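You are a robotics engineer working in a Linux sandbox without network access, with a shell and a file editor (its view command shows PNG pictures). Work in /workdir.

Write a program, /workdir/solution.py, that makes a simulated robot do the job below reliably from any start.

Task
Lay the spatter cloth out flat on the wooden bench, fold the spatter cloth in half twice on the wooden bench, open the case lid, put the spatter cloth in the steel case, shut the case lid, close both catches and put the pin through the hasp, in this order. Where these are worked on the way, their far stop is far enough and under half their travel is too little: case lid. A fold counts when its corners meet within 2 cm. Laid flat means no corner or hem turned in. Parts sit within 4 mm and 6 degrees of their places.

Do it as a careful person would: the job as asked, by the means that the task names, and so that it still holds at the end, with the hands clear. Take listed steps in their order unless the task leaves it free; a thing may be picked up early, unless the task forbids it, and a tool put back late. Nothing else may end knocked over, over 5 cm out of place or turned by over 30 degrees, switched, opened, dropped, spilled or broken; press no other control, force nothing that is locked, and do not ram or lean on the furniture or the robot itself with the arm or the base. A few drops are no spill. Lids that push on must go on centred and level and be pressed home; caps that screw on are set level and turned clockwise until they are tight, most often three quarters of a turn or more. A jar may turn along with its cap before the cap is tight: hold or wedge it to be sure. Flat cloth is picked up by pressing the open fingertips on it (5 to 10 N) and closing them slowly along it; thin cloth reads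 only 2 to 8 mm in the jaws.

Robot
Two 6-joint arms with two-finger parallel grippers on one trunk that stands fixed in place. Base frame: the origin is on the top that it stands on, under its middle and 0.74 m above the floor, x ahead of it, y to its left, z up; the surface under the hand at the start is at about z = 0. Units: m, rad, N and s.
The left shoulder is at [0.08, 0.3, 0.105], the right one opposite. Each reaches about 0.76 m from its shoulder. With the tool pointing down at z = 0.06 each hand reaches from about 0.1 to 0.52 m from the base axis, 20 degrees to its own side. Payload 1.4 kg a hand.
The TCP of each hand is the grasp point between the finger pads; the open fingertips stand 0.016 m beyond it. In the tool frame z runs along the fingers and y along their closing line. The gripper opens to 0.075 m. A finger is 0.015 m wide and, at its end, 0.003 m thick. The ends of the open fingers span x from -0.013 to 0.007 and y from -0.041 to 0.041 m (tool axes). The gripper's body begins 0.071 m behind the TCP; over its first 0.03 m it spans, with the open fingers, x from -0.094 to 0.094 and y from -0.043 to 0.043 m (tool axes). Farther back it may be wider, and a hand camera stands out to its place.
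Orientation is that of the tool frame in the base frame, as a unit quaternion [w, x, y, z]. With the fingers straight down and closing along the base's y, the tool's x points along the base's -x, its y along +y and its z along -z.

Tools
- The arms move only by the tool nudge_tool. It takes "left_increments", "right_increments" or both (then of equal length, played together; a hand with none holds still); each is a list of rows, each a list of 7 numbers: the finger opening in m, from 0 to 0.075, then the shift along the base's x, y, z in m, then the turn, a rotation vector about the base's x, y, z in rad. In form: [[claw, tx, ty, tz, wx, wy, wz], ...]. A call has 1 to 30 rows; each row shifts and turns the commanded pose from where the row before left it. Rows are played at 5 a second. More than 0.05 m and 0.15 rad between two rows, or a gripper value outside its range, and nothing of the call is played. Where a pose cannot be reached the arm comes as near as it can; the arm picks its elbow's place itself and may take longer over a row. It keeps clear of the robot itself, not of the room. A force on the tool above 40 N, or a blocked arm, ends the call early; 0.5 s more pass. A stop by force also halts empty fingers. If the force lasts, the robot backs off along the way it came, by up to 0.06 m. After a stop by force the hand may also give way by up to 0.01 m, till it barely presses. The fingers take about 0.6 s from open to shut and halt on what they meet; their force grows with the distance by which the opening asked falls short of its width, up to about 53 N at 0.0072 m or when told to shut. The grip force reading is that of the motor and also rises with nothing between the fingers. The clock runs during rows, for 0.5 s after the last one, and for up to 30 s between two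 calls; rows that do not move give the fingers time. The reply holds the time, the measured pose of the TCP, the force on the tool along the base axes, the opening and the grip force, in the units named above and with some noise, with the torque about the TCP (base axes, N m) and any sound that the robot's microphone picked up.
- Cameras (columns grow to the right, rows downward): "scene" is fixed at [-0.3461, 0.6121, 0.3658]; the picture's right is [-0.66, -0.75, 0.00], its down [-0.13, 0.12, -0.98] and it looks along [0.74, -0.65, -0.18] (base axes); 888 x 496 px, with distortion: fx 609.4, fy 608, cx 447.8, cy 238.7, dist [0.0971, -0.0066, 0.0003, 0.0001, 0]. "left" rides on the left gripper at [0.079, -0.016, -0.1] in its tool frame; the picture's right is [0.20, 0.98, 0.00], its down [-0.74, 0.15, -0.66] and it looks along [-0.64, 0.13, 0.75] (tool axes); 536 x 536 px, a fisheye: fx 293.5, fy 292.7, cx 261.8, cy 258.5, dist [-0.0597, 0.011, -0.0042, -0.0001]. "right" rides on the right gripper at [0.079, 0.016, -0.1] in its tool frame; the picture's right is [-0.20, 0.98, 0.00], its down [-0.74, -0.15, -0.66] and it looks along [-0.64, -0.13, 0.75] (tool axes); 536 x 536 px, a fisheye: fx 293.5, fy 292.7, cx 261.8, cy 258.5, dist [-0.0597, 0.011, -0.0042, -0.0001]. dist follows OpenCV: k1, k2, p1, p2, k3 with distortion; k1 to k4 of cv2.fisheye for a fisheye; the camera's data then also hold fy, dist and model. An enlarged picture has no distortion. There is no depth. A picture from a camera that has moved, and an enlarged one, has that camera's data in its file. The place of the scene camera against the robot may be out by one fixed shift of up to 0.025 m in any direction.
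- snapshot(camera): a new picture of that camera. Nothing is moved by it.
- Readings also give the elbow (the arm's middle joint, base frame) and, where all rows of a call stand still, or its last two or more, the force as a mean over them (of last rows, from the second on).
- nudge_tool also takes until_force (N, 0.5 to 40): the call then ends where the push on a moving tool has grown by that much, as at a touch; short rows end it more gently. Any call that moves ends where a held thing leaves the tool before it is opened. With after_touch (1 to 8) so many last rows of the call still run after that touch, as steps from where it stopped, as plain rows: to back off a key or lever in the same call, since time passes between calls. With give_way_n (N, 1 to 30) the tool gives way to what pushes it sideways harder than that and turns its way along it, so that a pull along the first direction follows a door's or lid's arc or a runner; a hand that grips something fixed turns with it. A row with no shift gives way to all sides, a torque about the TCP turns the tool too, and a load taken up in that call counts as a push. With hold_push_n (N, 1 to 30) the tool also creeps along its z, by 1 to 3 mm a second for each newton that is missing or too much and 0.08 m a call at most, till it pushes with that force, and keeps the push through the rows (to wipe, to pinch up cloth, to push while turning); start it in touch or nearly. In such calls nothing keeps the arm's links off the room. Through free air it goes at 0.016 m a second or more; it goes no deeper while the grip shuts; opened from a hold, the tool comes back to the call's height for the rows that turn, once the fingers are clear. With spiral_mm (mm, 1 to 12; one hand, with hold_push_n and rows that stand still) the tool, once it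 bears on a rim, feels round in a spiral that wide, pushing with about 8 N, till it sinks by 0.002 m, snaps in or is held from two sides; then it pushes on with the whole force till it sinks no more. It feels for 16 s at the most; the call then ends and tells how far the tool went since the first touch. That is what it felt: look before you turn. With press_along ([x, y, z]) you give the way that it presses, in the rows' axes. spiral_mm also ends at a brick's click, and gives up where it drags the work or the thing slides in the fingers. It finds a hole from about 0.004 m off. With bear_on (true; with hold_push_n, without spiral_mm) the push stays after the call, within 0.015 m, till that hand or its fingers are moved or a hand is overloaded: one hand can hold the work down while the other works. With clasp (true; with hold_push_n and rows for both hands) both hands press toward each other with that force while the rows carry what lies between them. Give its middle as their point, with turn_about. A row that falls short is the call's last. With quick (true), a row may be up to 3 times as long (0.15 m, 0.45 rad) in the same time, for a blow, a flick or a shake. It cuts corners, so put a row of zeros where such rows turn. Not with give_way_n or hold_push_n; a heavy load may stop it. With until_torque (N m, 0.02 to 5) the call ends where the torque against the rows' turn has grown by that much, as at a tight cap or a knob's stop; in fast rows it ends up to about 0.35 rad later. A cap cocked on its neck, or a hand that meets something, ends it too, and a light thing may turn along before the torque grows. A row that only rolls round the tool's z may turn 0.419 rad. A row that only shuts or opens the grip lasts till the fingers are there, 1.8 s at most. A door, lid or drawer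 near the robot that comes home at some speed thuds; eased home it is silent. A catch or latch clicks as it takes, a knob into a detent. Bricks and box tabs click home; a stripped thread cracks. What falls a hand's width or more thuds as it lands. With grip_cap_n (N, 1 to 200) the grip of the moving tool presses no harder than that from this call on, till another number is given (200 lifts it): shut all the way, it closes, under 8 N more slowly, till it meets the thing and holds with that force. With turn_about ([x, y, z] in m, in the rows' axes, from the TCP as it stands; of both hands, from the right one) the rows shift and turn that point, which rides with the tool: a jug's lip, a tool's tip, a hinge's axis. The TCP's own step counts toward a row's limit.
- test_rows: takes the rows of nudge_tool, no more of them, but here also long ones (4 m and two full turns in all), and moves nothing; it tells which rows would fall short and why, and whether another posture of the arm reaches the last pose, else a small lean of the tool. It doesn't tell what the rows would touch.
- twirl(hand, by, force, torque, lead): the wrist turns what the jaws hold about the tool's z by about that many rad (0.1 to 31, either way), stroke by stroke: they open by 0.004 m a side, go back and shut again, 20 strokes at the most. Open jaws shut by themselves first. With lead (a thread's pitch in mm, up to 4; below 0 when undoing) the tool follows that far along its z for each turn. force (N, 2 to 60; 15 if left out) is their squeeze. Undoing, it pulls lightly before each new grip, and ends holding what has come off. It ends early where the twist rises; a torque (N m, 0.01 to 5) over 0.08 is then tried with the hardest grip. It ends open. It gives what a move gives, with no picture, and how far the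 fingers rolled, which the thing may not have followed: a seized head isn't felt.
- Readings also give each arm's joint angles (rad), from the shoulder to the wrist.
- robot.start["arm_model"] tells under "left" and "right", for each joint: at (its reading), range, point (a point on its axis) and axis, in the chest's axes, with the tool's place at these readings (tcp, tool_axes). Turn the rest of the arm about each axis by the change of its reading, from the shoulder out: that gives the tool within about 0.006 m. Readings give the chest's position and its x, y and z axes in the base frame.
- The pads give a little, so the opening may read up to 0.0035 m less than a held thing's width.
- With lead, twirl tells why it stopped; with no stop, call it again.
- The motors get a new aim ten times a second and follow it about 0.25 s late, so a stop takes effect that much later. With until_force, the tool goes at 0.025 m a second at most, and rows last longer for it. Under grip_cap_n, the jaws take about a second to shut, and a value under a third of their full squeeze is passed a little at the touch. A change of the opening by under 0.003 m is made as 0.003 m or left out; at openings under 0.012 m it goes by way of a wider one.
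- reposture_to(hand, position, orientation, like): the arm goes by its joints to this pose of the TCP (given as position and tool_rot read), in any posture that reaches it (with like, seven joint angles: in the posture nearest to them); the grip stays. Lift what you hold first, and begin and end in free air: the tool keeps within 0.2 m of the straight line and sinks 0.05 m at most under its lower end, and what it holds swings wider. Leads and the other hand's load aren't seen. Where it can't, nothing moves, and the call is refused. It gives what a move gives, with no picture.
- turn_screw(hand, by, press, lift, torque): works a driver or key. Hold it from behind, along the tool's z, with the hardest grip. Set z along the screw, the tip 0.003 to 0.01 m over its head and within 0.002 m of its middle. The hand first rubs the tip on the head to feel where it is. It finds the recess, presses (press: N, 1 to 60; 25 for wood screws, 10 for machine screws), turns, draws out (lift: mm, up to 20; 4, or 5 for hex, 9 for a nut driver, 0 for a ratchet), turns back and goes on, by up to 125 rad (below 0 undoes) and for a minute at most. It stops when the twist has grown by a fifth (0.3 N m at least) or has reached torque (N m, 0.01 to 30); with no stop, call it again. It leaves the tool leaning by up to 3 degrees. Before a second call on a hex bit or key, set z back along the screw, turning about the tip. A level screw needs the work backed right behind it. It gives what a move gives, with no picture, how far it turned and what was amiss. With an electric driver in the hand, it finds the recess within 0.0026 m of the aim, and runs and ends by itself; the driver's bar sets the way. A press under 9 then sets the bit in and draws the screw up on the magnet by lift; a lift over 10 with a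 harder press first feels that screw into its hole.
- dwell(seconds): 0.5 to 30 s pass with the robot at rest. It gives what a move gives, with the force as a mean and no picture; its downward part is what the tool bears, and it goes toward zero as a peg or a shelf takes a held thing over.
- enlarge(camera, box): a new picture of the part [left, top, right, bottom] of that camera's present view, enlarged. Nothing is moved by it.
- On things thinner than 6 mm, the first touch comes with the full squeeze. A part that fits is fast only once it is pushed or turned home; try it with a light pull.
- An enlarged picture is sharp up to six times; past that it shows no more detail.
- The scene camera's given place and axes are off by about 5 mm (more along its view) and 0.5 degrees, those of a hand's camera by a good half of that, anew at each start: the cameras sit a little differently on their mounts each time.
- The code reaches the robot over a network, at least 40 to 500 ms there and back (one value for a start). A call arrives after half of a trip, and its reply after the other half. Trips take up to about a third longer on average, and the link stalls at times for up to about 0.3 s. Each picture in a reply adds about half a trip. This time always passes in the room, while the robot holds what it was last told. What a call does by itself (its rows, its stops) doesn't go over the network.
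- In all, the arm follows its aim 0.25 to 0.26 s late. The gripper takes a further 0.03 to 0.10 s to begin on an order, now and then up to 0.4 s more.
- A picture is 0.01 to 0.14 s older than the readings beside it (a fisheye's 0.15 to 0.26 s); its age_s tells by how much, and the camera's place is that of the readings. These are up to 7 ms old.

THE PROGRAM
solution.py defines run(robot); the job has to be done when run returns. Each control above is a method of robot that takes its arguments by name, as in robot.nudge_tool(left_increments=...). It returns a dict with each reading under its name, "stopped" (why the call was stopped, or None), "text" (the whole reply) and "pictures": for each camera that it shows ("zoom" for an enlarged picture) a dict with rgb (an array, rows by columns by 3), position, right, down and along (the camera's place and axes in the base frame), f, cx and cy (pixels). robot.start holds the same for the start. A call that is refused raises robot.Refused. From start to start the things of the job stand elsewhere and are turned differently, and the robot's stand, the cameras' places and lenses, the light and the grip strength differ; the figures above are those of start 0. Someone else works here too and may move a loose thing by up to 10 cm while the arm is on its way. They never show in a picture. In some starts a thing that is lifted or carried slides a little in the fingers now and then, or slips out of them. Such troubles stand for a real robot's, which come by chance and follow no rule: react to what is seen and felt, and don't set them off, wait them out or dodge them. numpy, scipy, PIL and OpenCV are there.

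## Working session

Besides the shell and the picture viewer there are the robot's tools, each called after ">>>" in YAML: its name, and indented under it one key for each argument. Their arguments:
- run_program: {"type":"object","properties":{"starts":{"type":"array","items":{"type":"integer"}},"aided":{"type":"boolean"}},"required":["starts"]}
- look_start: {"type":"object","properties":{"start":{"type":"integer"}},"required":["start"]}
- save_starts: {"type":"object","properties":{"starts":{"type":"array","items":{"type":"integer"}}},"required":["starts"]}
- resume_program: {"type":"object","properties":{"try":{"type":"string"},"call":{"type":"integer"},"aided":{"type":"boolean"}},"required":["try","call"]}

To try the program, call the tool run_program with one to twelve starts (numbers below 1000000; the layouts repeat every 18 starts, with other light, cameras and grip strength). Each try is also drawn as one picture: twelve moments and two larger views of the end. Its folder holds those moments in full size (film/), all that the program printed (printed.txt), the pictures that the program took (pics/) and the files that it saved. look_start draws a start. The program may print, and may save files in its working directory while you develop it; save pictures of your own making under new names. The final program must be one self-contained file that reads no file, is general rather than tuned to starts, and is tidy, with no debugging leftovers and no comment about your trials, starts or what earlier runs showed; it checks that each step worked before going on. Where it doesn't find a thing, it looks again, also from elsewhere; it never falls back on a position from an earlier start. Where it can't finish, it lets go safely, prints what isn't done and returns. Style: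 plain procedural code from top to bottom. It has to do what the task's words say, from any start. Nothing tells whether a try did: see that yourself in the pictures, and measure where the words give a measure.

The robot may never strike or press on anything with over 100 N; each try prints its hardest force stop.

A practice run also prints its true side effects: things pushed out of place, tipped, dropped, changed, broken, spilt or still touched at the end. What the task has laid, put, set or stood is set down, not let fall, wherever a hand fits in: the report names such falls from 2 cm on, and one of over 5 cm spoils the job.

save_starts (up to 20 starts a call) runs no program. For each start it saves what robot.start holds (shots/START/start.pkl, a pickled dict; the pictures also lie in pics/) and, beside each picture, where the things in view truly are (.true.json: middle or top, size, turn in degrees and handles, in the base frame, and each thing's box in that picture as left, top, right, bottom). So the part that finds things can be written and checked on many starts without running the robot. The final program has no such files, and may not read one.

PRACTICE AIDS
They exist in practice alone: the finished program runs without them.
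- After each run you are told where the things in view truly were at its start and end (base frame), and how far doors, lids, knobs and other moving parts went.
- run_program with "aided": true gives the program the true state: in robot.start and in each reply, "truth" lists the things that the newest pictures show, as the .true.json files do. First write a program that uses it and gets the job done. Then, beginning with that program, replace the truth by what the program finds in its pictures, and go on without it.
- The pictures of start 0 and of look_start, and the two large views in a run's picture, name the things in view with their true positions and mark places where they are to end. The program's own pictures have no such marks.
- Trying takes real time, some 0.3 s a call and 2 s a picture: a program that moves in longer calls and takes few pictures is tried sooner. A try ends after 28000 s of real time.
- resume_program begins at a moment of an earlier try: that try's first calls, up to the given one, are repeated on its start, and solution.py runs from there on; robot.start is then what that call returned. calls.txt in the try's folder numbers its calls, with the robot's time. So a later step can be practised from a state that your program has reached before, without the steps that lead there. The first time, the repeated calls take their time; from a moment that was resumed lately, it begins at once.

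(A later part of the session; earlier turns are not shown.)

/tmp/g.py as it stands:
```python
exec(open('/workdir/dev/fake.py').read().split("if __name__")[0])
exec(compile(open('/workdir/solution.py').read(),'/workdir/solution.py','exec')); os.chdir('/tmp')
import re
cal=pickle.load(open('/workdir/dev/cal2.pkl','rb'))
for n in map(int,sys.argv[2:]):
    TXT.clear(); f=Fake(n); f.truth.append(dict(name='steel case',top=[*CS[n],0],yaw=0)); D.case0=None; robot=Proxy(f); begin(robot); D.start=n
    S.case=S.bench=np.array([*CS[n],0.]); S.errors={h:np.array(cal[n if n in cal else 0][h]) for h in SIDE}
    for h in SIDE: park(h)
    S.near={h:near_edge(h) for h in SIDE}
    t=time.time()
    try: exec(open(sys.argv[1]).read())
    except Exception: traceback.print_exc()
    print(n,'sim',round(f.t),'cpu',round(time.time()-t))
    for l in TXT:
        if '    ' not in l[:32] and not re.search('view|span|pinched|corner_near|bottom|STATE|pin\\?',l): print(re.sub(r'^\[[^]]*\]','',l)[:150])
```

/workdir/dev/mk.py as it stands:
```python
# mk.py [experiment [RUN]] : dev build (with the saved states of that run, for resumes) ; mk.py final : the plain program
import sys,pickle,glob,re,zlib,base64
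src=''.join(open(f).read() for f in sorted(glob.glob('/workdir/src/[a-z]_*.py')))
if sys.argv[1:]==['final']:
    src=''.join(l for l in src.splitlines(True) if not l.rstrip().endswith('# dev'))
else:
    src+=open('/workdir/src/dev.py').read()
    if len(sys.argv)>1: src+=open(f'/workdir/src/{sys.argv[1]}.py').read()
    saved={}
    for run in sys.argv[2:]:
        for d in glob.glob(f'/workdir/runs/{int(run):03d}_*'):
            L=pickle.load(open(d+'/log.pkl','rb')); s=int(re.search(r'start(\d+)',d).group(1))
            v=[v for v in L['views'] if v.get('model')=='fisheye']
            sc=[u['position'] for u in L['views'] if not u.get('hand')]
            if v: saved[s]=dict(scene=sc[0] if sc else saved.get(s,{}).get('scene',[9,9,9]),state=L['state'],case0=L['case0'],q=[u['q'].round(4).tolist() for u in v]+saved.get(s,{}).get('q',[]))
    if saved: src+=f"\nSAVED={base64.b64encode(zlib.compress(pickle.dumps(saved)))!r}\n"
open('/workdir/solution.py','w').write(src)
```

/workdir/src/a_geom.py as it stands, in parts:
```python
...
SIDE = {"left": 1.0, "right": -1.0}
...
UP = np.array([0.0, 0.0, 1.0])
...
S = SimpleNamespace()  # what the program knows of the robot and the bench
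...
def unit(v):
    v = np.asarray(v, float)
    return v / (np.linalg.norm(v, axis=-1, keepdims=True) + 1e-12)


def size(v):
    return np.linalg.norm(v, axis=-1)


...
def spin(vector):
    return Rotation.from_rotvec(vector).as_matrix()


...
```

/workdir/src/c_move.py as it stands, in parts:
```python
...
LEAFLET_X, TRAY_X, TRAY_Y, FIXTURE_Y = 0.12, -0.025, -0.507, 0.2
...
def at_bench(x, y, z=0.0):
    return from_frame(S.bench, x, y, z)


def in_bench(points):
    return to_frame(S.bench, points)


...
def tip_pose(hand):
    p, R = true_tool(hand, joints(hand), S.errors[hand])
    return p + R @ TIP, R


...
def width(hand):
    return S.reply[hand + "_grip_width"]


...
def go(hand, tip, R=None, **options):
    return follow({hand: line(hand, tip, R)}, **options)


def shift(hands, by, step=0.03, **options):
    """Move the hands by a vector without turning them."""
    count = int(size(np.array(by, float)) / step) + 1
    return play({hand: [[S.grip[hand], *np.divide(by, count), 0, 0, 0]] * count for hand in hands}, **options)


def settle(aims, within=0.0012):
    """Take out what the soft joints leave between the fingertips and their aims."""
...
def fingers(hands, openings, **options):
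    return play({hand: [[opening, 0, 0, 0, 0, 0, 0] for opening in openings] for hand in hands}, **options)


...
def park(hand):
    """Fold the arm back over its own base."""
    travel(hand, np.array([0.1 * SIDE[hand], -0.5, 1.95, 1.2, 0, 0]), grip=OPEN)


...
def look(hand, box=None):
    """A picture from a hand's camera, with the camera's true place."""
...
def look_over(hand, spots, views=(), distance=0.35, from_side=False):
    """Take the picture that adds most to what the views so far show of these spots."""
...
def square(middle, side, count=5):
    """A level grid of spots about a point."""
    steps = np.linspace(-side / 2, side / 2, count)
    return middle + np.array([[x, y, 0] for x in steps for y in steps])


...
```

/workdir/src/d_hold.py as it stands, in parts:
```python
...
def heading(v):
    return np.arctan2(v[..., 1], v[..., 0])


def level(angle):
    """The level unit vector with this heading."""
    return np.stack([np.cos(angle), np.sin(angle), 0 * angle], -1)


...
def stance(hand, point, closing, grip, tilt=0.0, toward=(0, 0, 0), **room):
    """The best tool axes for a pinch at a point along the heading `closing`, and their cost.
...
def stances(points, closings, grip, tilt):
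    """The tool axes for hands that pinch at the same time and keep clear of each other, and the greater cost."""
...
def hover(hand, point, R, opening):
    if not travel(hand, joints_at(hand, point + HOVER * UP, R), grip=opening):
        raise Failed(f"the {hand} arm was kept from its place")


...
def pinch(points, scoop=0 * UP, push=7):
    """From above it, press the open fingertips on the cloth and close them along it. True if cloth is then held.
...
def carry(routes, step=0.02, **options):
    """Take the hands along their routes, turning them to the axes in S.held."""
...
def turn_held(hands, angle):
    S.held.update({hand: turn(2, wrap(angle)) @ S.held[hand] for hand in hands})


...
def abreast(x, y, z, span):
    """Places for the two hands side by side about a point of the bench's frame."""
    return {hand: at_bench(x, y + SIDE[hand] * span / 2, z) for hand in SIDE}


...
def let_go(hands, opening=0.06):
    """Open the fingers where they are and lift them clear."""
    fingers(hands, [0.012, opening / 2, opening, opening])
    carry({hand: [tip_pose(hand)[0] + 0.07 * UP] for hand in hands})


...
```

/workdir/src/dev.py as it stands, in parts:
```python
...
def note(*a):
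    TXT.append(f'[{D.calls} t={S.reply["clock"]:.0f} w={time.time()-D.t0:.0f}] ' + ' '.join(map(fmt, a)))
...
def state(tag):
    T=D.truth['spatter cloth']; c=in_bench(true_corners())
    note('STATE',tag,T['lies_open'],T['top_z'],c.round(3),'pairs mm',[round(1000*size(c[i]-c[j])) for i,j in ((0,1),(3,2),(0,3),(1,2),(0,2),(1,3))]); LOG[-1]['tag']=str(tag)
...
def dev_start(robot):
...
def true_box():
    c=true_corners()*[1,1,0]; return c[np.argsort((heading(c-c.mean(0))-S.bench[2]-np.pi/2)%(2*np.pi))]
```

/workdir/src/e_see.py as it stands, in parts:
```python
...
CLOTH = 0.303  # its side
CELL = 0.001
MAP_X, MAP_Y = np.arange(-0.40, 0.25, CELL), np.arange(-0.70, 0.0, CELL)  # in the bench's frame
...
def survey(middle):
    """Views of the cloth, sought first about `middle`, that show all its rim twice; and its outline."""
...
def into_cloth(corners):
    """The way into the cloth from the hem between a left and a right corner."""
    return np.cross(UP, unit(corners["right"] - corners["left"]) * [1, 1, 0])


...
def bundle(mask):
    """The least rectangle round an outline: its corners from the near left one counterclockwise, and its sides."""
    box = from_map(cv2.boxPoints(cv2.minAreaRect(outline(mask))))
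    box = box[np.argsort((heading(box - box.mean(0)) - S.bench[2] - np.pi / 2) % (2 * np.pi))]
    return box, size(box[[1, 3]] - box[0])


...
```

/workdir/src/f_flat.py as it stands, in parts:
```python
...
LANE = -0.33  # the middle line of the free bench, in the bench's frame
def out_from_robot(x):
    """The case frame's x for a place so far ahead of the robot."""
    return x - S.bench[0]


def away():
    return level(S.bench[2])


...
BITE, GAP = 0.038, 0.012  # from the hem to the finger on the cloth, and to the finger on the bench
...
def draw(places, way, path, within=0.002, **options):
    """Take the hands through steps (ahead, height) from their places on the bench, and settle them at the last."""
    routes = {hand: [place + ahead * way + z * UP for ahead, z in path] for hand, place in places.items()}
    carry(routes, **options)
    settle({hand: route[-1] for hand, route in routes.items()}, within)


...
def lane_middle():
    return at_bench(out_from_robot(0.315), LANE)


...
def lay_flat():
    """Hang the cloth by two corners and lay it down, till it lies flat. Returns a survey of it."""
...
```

```bash
cd /workdir && python3 - <<'E'
s=open('dev/mk.py').read()
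s=s.replace("            if v: saved[s]","""            if 'case0' not in L:
                import numpy as np
                L['case0']=np.array({0:(.37,.095),3:(.37,.045),4:(.42,.095),6:(.42,.095),10:(.42,.095),7:(.42,.045),12:(.42,.045),8:(.32,.145),16:(.32,.145),9:(.37,.095),13:(.37,.145),17:(.32,.195)}.get(s%18,(.32,.095))+(0,)); L['state']=dict(errors=L['state']['errors'],bench=L['state']['case'])
            if v: saved[s]""")
open('dev/mk.py','w').write(s)
E
cat > src/x17.py <<'E'


LIMIT = 520
_is_flat = is_flat
def is_flat(mask):
    _is_flat(mask); return D.truth['spatter cloth']['lies_open'] >= .955
def shots(hands):
    for h in hands: look(h)
def drape(places, way, L, far, lean, z, side=False):
    hands = list(places)
    draw(places, way, [(0, L + .02)], .003, step=.015)
    shots(hands[-1:]); note('hang z', true_corners()[:, 2], *(tip_pose(h)[0][2] for h in hands))
    if side:
        try: look_over('left', square(tip_pose('right')[0] - .07 * UP, .1), distance=.28, from_side=True); park('left')
        except Failed: pass
    draw(places, way, [(.02, L + .004), (.05, L - .012), (.085, L - .038)], .01, step=.012); shots(hands[-1:])
    S.held.update({h: spin(lean * np.cross(UP, way)) @ S.held[h] for h in hands})
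    draw(places, way, [(.135, L - .08), (.175, .03), (far, z)], .003, step=.012); shots(hands[-1:])
    note('release', *(tip_pose(h)[1][:, 2] for h in hands))
    fingers(hands, [.012, .022, .022, .022]); shots(hands[-1:])
    carry({h: [tip_pose(h)[0] + .04 * lean * way + .03 * UP, tip_pose(h)[0] + .05 * lean * way + .08 * UP] for h in hands}, .012)
def ridge1(opening, lean, z, inset=.016):
    c = true_box(); ends = {'left': (c[0] + c[3]) / 2, 'right': (c[1] + c[2]) / 2}; way = into_cloth(ends)
    points = {h: e - SIDE[h] * inset * np.cross(UP, way) + .003 * way for h, e in ends.items()}
    x, y, _ = in_bench(points['right'])
    if x < TRAY_X + .04 and y < TRAY_Y + .02: points['right'] = points['right'] + (TRAY_Y + .02 - y) * np.cross(UP, way)
    axes, cost = stances(points, dict.fromkeys(SIDE, heading(way)), opening, 0)
    note('ridge1', opening, lean, z, cost)
    for h in ('right', 'left'): hover(h, points[h], axes[h], opening)
    if not pinch(points): let_go(SIDE); return False
    span = size(points['left'] - points['right']) + .003; L = CLOTH / 2 - opening / 2 + .006
    mid = (points['left'] + points['right']) / 2; out = span / 2 * np.cross(UP, way)
    carry({h: [mid + SIDE[h] * out + z * UP for z in (.08, L + .025)] for h in SIDE}, .015)
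    turn_held(SIDE, S.bench[2] - heading(way))
    drape(abreast(min(out_from_robot(.445), .105), LANE, 0, span), -away(), L, .19, lean, z)
    return True
def close_on(p, R, opening, z):
    go('right', p + .04 * UP, R, grip=opening); go('right', p + (z + .003) * UP); settle({'right': p + z * UP}); shots(['right'])
    fingers(['right'], list(np.arange(0, opening - .003, .005)[::-1]) + [0, 0]); S.held['right'] = tip_pose('right')[1]; shots(['right']); note('closed', width('right'))
def lift_clear():
    fingers(['right'], [.012, .025, .04, .04]); shots(['right']); shift(['right'], .035 * UP)
def lay_packet(p, way, L, far, upright):
    lay_way = level(S.bench[2] - np.pi / 2)
    carry({'right': [p + .07 * UP]}, .012); shots(['right'])
    carry({'right': [p + (L + .025) * UP]}, .012)
    turn_held(['right'], heading(lay_way) - heading(way))
    drape({'right': at_bench(out_from_robot(.335), -.22)}, lay_way, L, far, *((0, .008) if upright else (.6, .016)), side=True)
def ridge2(kind, upright, views, mask):
    c = true_corners() * [1, 1, 0]; y = in_bench(c)[:, 1]
    l, r = c[y > y.mean()].mean(0), c[y < y.mean()].mean(0); way = unit(r - l); inward = np.cross(way, UP); M = (l + r) / 2
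    g = M + np.arange(.1, .2, .001)[:, None] * inward; q = in_bench(g); ij = ((q[:, :2] - [MAP_X[0], MAP_Y[0]]) / CELL).round().astype(int)
    O = g[mask[ij[:, 0], ij[:, 1]].sum() - 1]; note('strip', size(r - l), size(O - M), in_bench(O))
    lean = dict(A=0, B=.5, C=.5, D=.5)[kind]; bias = .004 * way
    p = O - .008 * inward + bias; R, cost = stance('right', p, heading(way), .075, toward=-np.sin(lean) * inward); note('gather', cost, R[:, 2])
    hover('right', p, R, .075); pinch({'right': p})
    if kind == 'D':
        lay_way = level(S.bench[2] - np.pi / 2); place = {'right': at_bench(out_from_robot(.335), -.21)}
        carry({'right': [p + .06 * UP]}, .012); shots(['right'])
        S.held['right'] = spin(.5 * np.cross(inward, UP) * -1) @ S.held['right']; note('D', S.held['right'][:, 2])
        carry({'right': [p - .04 * inward + .12 * UP, p - .08 * inward + .21 * UP]}, .012); shots(['right'])
        draw(place, lay_way, [(0, .205)], .004); note('hang z', true_corners()[:, 2])
        try: look_over('left', square(tip_pose('right')[0] - .1 * UP, .1), distance=.3, from_side=True); park('left')
        except Failed: pass
        draw(place, lay_way, [(.02, .185), (.06, .165), (.12, .12), (.18, .065), (.235, .025), (.26, .016)], .004, step=.012); shots(['right'])
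        let_go(['right'], .03); return
    go('right', p + .008 * UP)
    for share in dict(A=[.55], B=[.62], C=[.4, .72])[kind]:
        lift_clear(); c = true_corners().mean(0) * [1, 1, 0]
        p = O + share * (M - O); p = p + share * ((c - p) @ way) * way + bias
        close_on(p, R, .045, .0075)
    lay_packet(p, way, .135, .245, upright)
def regrip(kind, upright, views, mask, last):
    box = bundle(mask)[0]; M = true_corners().mean(0); k = np.argmax(size(box - M)); O = box[k]; N = box[(k + 1) % 4]
    way = np.cross(unit(N - O), UP); mid = (O + N) / 2 * [1, 1, 0]
    if kind == 'light':
        p = last * [1, 1, 0]; R = stance('right', p, heading(way), .04)[0]; hover('right', p, R, .04); close_on(p, R, .04, .004)
    else:
        bite = dict(edge=.022, scoop=.03)[kind]; p = mid - (bite - GAP) / 2 * way
        R, cost = stance('right', p, heading(-way), bite + GAP, .1); hover('right', p, R, bite + GAP); pinch({'right': p}, -way * (kind == 'scoop'), 5)
    if not holds('right'): let_go(['right']); return
    lay_packet(p, way, .138, .205, upright)
def main(robot):
    global LIMIT
    dev_start(robot); LIMIT = 340
    lay_flat(); LIMIT = 520
    n = {108: 0, 112: 1, 115: 2, 116: 3, 118: 4, 0: 5, 4: 6, 7: 7, 10: 8, 8: 9, 12: 10}.get(D.start, 11)
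    if not ridge1(*((.06, .6, .016), (.05, .6, .016), (.06, .35, .022))[n % 3]): return
    views, mask = survey(lane_middle()); state('fold1')
    kind, again = 'ABCD'[n % 4], ('light', 'edge', 'scoop')[n // 4]; upright = again == 'light' and kind != 'D'; note('KIND', kind, again)
    ridge2(kind, upright, views, mask); last = tip_pose('right')[0]
    views, mask = survey(lane_middle()); state('fold2')
    regrip(again if kind != 'D' else 'edge', False, views, mask, last)
    views, mask = survey(lane_middle()); state('again')
E
python3 dev/mk.py x17 21 28 && cat > /tmp/s5.py <<'E'
def holds(h): return True
def fakemask(x0,x1,y0,y1):
    m=np.zeros((len(MAP_X),len(MAP_Y)),np.uint8); m[np.ix_((MAP_X>x0)&(MAP_X<x1),(MAP_Y>y0)&(MAP_Y<y1))]=1; return m
x1=min(out_from_robot(.44),.11)
true_corners=lambda:at_bench(np.array([x1-.3,x1,x1,x1-.3]),np.array([-.18,-.18,-.483,-.483]))
print(ridge1(.06,.6,.016)); park('left')
x0=min(out_from_robot(.445),.105)-.21
true_corners=lambda:at_bench(np.array([x0+.15]*4),np.array([-.18,-.18,-.483,-.483]))
for k in 'BD': note('K',k); ridge2(k,False,[],fakemask(x0,x0+.15,-.483,-.18))
x0=out_from_robot(.26)
true_corners=lambda:at_bench(np.array([x0+.15]*4),np.array([-.33]*4))
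note('REGRIP'); regrip('edge',False,[],fakemask(x0,x0+.15,-.48,-.33),None)
E
timeout 550 python3 /tmp/g.py /tmp/s5.py 7 8 2>&1 | grep -E "carry|gather|ridge1|Error|Trace|release| K | D |REGR|line " | cut -c1-130 | tail -90
```

```text
 ridge1 0.06 0.6 0.016 0.9014
 carry left room 0.144 clear 0.01796 jump 0.06383 z [0.16,-0.4,-0.9] y [0.99,0.08,0.14]
 carry right room 0.1508 clear 0.02429 jump 0.06213 z [0.07,-0.12,-0.99] y [1.0,0.02,0.06]
 carry left room 0.141 clear 0.07245 jump 0.106 z [0.48,-0.42,-0.77] y [0.87,0.1,0.48]
 carry right room 0.1508 clear 0.09125 jump 0.1354 z [0.15,-0.12,-0.98] y [0.99,0.03,0.15]
 carry left room 0.1482 clear 0.04281 jump 0.03326 z [0.18,-0.36,-0.91] y [0.98,0.08,0.17]
 carry right room 0.1551 clear 0.06921 jump 0.04382 z [-0.01,-0.11,-0.99] y [1.0,0.03,-0.01]
 carry left room 0.1513 clear 0.02435 jump 0.1197 z [0.53,-0.31,-0.79] y [0.84,0.06,0.54]
 carry right room 0.2935 clear 0.01716 jump 0.09876 z [0.51,-0.15,-0.85] y [0.86,0.04,0.51]
 release [0.5422,-0.3348,-0.7707] [0.506,-0.1274,-0.8531]
 carry left room 0.7497 clear 0.02008 jump 0.03507 z [0.55,-0.33,-0.77] y [0.83,0.06,0.56]
 carry right room 0.4029 clear 0.01716 jump 0.04722 z [0.56,-0.13,-0.82] y [0.83,0.05,0.56]
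 K B
 gather 0.2306 [0.0,0.0,-1.0]
 carry right room 0.3862 clear 0.05009 jump 0.04882 z [0.03,0.01,-1.0] y [-0.03,1.0,0.01]
 carry right room 0.1413 clear 0.07532 jump 0.07359 z [0.14,0.05,-0.99] y [-0.02,1.0,0.04]
 carry right room 0.1413 clear 0.07706 jump 0.06843 z [0.09,0.14,-0.99] y [-0.03,0.99,0.14]
 carry right room 0.1433 clear 0.08623 jump 0.02137 z [0.02,0.01,-1.0] y [-0.03,1.0,0.01]
 carry right room 0.2645 clear 0.01607 jump 0.06249 z [0.03,0.41,-0.91] y [-0.07,0.91,0.41]
 release [0.0145,0.4266,-0.9043]
 carry right room 0.1404 clear 0.01607 jump 0.04668 z [0.12,0.31,-0.94] y [-0.04,0.95,0.3]
 K D
 gather 0.2306 [0.0,0.0,-1.0]
 carry right room 0.4206 clear 0.0169 jump 0.03924 z [0.03,0.01,-1.0] y [-0.03,1.0,0.01]
 D [0.4794,0.0,-0.8776]
 carry right room 0.3224 clear 0.02304 jump 0.07125 z [0.5,0.01,-0.86] y [-0.02,1.0,0.0]
 carry right room 0.3224 clear 0.08852 jump 0.1005 z [0.5,0.07,-0.87] y [-0.04,1.0,0.06]
 carry right room 0.3425 clear 0.02963 jump 0.05196 z [0.49,-0.02,-0.87] y [-0.02,1.0,-0.03]
 carry right room 0.7199 clear 0.02963 jump 0.06002 z [0.5,-0.03,-0.86] y [-0.02,1.0,-0.04]
 REGRIP
 carry right room 0.4099 clear 0.02353 jump 0.04223 z [0.12,0.09,-0.99] y [-0.2,0.98,0.06]
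 carry right room 0.1458 clear 0.0512 jump 0.07848 z [0.19,0.0,-0.98] y [-0.2,0.98,-0.04]
 carry right room 0.1458 clear 0.07854 jump 0.1591 z [0.11,0.19,-0.98] y [-0.21,0.96,0.16]
 carry right room 0.1688 clear 0.08435 jump 0.02573 z [0.12,0.12,-0.99] y [-0.2,0.97,0.1]
 carry right room 0.364 clear 0.01811 jump 0.05981 z [0.13,0.59,-0.8] y [-0.21,0.8,0.56]
 release [0.1129,0.6021,-0.7904]
 carry right room 0.1435 clear 0.01811 jump 0.03941 z [0.2,0.5,-0.84] y [-0.22,0.86,0.46]
 ridge1 0.06 0.6 0.016 0.06565
 carry left room 0.1424 clear 0.01586 jump 0.05458 z [0.24,-0.16,-0.96] y [0.97,0.02,0.24]
 carry right room 0.1431 clear 0.01586 jump 0.05853 z [0.13,0.0,-0.99] y [-0.99,-0.03,-0.13]
 carry left room 0.1424 clear 0.04149 jump 0.09684 z [0.42,-0.15,-0.89] y [0.91,0.04,0.42]
 carry right room 0.1431 clear 0.04149 jump 0.139 z [0.12,0.01,-0.99] y [-0.99,-0.03,-0.12]
 carry left room 0.1467 clear 0.03656 jump 0.04038 z [0.14,-0.1,-0.99] y [0.99,0.02,0.14]
 carry right room 0.1624 clear 0.03656 jump 0.03971 z [-0.02,0.01,-1.0] y [-1.0,-0.02,0.02]
 carry left room 0.1467 clear 0.01876 jump 0.1103 z [0.57,-0.07,-0.82] y [0.82,0.03,0.57]
 carry right room 0.1814 clear 0.01776 jump 0.09734 z [0.46,0.01,-0.89] y [-0.89,-0.02,-0.46]
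 release [0.5494,-0.0466,-0.8342] [0.4604,-0.0026,-0.8877]
 carry left room 0.4187 clear 0.01782 jump 0.04812 z [0.53,-0.08,-0.85] y [0.85,0.03,0.53]
 carry right room 0.1408 clear 0.0162 jump 0.06356 z [0.37,-0.01,-0.93] y [-0.93,-0.0,-0.37]
 K B
 gather 0.1089 [0.1987,0.0,-0.9801]
 carry right room 0.5541 clear 0.0601 jump 0.05187 z [0.2,0.02,-0.98] y [-0.02,1.0,0.02]
 carry right room 0.207 clear 0.1018 jump 0.08307 z [0.21,0.03,-0.98] y [-0.02,1.0,0.03]
 carry right room 0.1848 clear 0.1018 jump 0.08824 z [0.21,0.07,-0.98] y [-0.03,1.0,0.07]
 carry right room 0.1848 clear 0.1105 jump 0.03614 z [0.19,-0.0,-0.98] y [-0.02,1.0,-0.01]
 carry right room 0.4091 clear 0.02804 jump 0.07304 z [0.21,0.51,-0.83] y [-0.01,0.85,0.52]
 release [0.2107,0.5118,-0.8329]
 carry right room 0.261 clear 0.02804 jump 0.04466 z [0.2,0.54,-0.82] y [-0.02,0.84,0.55]
 K D
 gather 0.1089 [0.1987,0.0,-0.9801]
 carry right room 0.5286 clear 0.02169 jump 0.03958 z [0.2,0.02,-0.98] y [-0.02,1.0,0.02]
 D [0.6442,-0.0,-0.7648]
 carry right room 0.4546 clear 0.06113 jump 0.0608 z [0.65,0.02,-0.76] y [-0.02,1.0,0.01]
 carry right room 0.4546 clear 0.1159 jump 0.08585 z [0.65,0.06,-0.76] y [-0.03,1.0,0.05]
 carry right room 0.4182 clear 0.03343 jump 0.0612 z [0.64,-0.0,-0.77] y [-0.02,1.0,-0.02]
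 carry right room 0.4182 clear 0.03343 jump 0.07 z [0.65,0.0,-0.76] y [-0.02,1.0,-0.02]
 REGRIP
 carry right room 0.3481 clear 0.04147 jump 0.04254 z [0.01,0.1,-0.99] y [-0.02,0.99,0.1]
 carry right room 0.1354 clear 0.06488 jump 0.07194 z [0.15,0.02,-0.99] y [-0.05,1.0,0.02]
 carry right room 0.1354 clear 0.07875 jump 0.1468 z [0.04,0.25,-0.97] y [-0.04,0.97,0.25]
 carry right room 0.1489 clear 0.08734 jump 0.03072 z [-0.01,0.1,-1.0] y [-0.02,0.99,0.1]
 carry right room 0.2508 clear 0.0206 jump 0.05371 z [0.01,0.62,-0.79] y [-0.02,0.79,0.62]
 release [0.0074,0.6149,-0.7885]
 carry right room 0.1431 clear 0.0206 jump 0.04172 z [0.04,0.62,-0.78] y [-0.03,0.79,0.62]
```

```bash
cd /workdir && python3 - <<'E'
s=open('src/x17.py').read()
s=s.replace("""        S.held['right'] = spin(.5 * np.cross(inward, UP) * -1) @ S.held['right']; note('D', S.held['right'][:, 2])\n""","")
s=s.replace("R, cost = stance('right', p, heading(way), .075, toward=-np.sin(lean) * inward)","R, cost = stance('right', p, heading(way), .075)")
s=s.replace("        close_on(p, R, .045, .0075)","        R = stance('right', p + .006 * UP, heading(way), .045, toward=-np.sin(lean) * inward)[0]; note('lean', R[:, 2]); close_on(p, R, .045, .0075)")
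open('src/x17.py','w').write(s)
E
python3 dev/mk.py x17 21 28 && timeout 550 python3 /tmp/g.py /tmp/s5.py 7 8 2>&1 | grep -E "lean|gather|Error|Trace|release| K | D |REGR|line " | cut -c1-130 | tail -40
```

```text
 release [0.5422,-0.3348,-0.7707] [0.506,-0.1274,-0.8531]
 K B
 gather 0.000724 [0.0,0.0,-1.0]
 lean [0.4794,0.0,-0.8776]
 release [0.4755,0.3745,-0.796]
 K D
 gather 0.000724 [0.0,0.0,-1.0]
 REGRIP
 release [0.1129,0.6021,-0.7904]
 release [0.5494,-0.0466,-0.8342] [0.4604,-0.0026,-0.8877]
 K B
 gather 0.006389 [0.0,0.0,-1.0]
 lean [0.4794,0.0,-0.8776]
 release [0.4786,0.4131,-0.7748]
 K D
 gather 0.006389 [0.0,0.0,-1.0]
 REGRIP
 release [0.0074,0.6149,-0.7885]
```

```bash
cd /workdir && ls && wc -l src/*.py && cat src/x17.py
```

```text
dev
pics
runs
shots
solution.py
src
start0
   169 src/a_geom.py
   117 src/b_calib.py
   358 src/c_move.py
   162 src/d_hold.py
    85 src/dev.py
   225 src/e_see.py
   324 src/f_flat.py
   186 src/g_fold.py
   350 src/h_case.py
    11 src/x15.py
    73 src/x16.py
    92 src/x17.py
    25 src/z_main.py
  2177 total


LIMIT = 520
_is_flat = is_flat
def is_flat(mask):
    _is_flat(mask); return D.truth['spatter cloth']['lies_open'] >= .955
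def shots(hands):
    for h in hands: look(h)
def drape(places, way, L, far, lean, z, side=False):
    hands = list(places)
    draw(places, way, [(0, L + .02)], .003, step=.015)
    shots(hands[-1:]); note('hang z', true_corners()[:, 2], *(tip_pose(h)[0][2] for h in hands))
    if side:
        try: look_over('left', square(tip_pose('right')[0] - .07 * UP, .1), distance=.28, from_side=True); park('left')
        except Failed: pass
    draw(places, way, [(.02, L + .004), (.05, L - .012), (.085, L - .038)], .01, step=.012); shots(hands[-1:])
    S.held.update({h: spin(lean * np.cross(UP, way)) @ S.held[h] for h in hands})
    draw(places, way, [(.135, L - .08), (.175, .03), (far, z)], .003, step=.012); shots(hands[-1:])
    note('release', *(tip_pose(h)[1][:, 2] for h in hands))
    fingers(hands, [.012, .022, .022, .022]); shots(hands[-1:])
    carry({h: [tip_pose(h)[0] + .04 * lean * way + .03 * UP, tip_pose(h)[0] + .05 * lean * way + .08 * UP] for h in hands}, .012)
def ridge1(opening, lean, z, inset=.016):
    c = true_box(); ends = {'left': (c[0] + c[3]) / 2, 'right': (c[1] + c[2]) / 2}; way = into_cloth(ends)
    points = {h: e - SIDE[h] * inset * np.cross(UP, way) + .003 * way for h, e in ends.items()}
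    x, y, _ = in_bench(points['right'])
    if x < TRAY_X + .04 and y < TRAY_Y + .02: points['right'] = points['right'] + (TRAY_Y + .02 - y) * np.cross(UP, way)
    axes, cost = stances(points, dict.fromkeys(SIDE, heading(way)), opening, 0)
    note('ridge1', opening, lean, z, cost)
    for h in ('right', 'left'): hover(h, points[h], axes[h], opening)
    if not pinch(points): let_go(SIDE); return False
    span = size(points['left'] - points['right']) + .003; L = CLOTH / 2 - opening / 2 + .006
    mid = (points['left'] + points['right']) / 2; out = span / 2 * np.cross(UP, way)
    carry({h: [mid + SIDE[h] * out + z * UP for z in (.08, L + .025)] for h in SIDE}, .015)
    turn_held(SIDE, S.bench[2] - heading(way))
    drape(abreast(min(out_from_robot(.445), .105), LANE, 0, span), -away(), L, .19, lean, z)
    return True
def close_on(p, R, opening, z):
    go('right', p + .04 * UP, R, grip=opening); go('right', p + (z + .003) * UP); settle({'right': p + z * UP}); shots(['right'])
    fingers(['right'], list(np.arange(0, opening - .003, .005)[::-1]) + [0, 0]); S.held['right'] = tip_pose('right')[1]; shots(['right']); note('closed', width('right'))
def lift_clear():
    fingers(['right'], [.012, .025, .04, .04]); shots(['right']); shift(['right'], .035 * UP)
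def lay_packet(p, way, L, far, upright):
    lay_way = level(S.bench[2] - np.pi / 2)
    carry({'right': [p + .07 * UP]}, .012); shots(['right'])
    carry({'right': [p + (L + .025) * UP]}, .012)
    turn_held(['right'], heading(lay_way) - heading(way))
    drape({'right': at_bench(out_from_robot(.335), -.22)}, lay_way, L, far, *((0, .008) if upright else (.6, .016)), side=True)
def ridge2(kind, upright, views, mask):
    c = true_corners() * [1, 1, 0]; y = in_bench(c)[:, 1]
    l, r = c[y > y.mean()].mean(0), c[y < y.mean()].mean(0); way = unit(r - l); inward = np.cross(way, UP); M = (l + r) / 2
    g = M + np.arange(.1, .2, .001)[:, None] * inward; q = in_bench(g); ij = ((q[:, :2] - [MAP_X[0], MAP_Y[0]]) / CELL).round().astype(int)
    O = g[mask[ij[:, 0], ij[:, 1]].sum() - 1]; note('strip', size(r - l), size(O - M), in_bench(O))
    lean = dict(A=0, B=.5, C=.5, D=.5)[kind]; bias = .004 * way
    p = O - .008 * inward + bias; R, cost = stance('right', p, heading(way), .075); note('gather', cost, R[:, 2])
    hover('right', p, R, .075); pinch({'right': p})
    if kind == 'D':
        lay_way = level(S.bench[2] - np.pi / 2); place = {'right': at_bench(out_from_robot(.335), -.21)}
        carry({'right': [p + .06 * UP]}, .012); shots(['right'])
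        carry({'right': [p - .04 * inward + .12 * UP, p - .08 * inward + .21 * UP]}, .012); shots(['right'])
        draw(place, lay_way, [(0, .205)], .004); note('hang z', true_corners()[:, 2])
        try: look_over('left', square(tip_pose('right')[0] - .1 * UP, .1), distance=.3, from_side=True); park('left')
        except Failed: pass
        draw(place, lay_way, [(.02, .185), (.06, .165), (.12, .12), (.18, .065), (.235, .025), (.26, .016)], .004, step=.012); shots(['right'])
        let_go(['right'], .03); return
    go('right', p + .008 * UP)
    for share in dict(A=[.55], B=[.62], C=[.4, .72])[kind]:
        lift_clear(); c = true_corners().mean(0) * [1, 1, 0]
        p = O + share * (M - O); p = p + share * ((c - p) @ way) * way + bias
        R = stance('right', p + .006 * UP, heading(way), .045, toward=-np.sin(lean) * inward)[0]; note('lean', R[:, 2]); close_on(p, R, .045, .0075)
    lay_packet(p, way, .135, .245, upright)
def regrip(kind, upright, views, mask, last):
    box = bundle(mask)[0]; M = true_corners().mean(0); k = np.argmax(size(box - M)); O = box[k]; N = box[(k + 1) % 4]
    way = np.cross(unit(N - O), UP); mid = (O + N) / 2 * [1, 1, 0]
    if kind == 'light':
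        p = last * [1, 1, 0]; R = stance('right', p, heading(way), .04)[0]; hover('right', p, R, .04); close_on(p, R, .04, .004)
    else:
        bite = dict(edge=.022, scoop=.03)[kind]; p = mid - (bite - GAP) / 2 * way
        R, cost = stance('right', p, heading(-way), bite + GAP, .1); hover('right', p, R, bite + GAP); pinch({'right': p}, -way * (kind == 'scoop'), 5)
    if not holds('right'): let_go(['right']); return
    lay_packet(p, way, .138, .205, upright)
def main(robot):
    global LIMIT
    dev_start(robot); LIMIT = 340
    lay_flat(); LIMIT = 520
    n = {108: 0, 112: 1, 115: 2, 116: 3, 118: 4, 0: 5, 4: 6, 7: 7, 10: 8, 8: 9, 12: 10}.get(D.start, 11)
    if not ridge1(*((.06, .6, .016), (.05, .6, .016), (.06, .35, .022))[n % 3]): return
    views, mask = survey(lane_middle()); state('fold1')
    kind, again = 'ABCD'[n % 4], ('light', 'edge', 'scoop')[n // 4]; upright = again == 'light' and kind != 'D'; note('KIND', kind, again)
    ridge2(kind, upright, views, mask); last = tip_pose('right')[0]
    views, mask = survey(lane_middle()); state('fold2')
    regrip(again if kind != 'D' else 'edge', False, views, mask, last)
    views, mask = survey(lane_middle()); state('again')
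```

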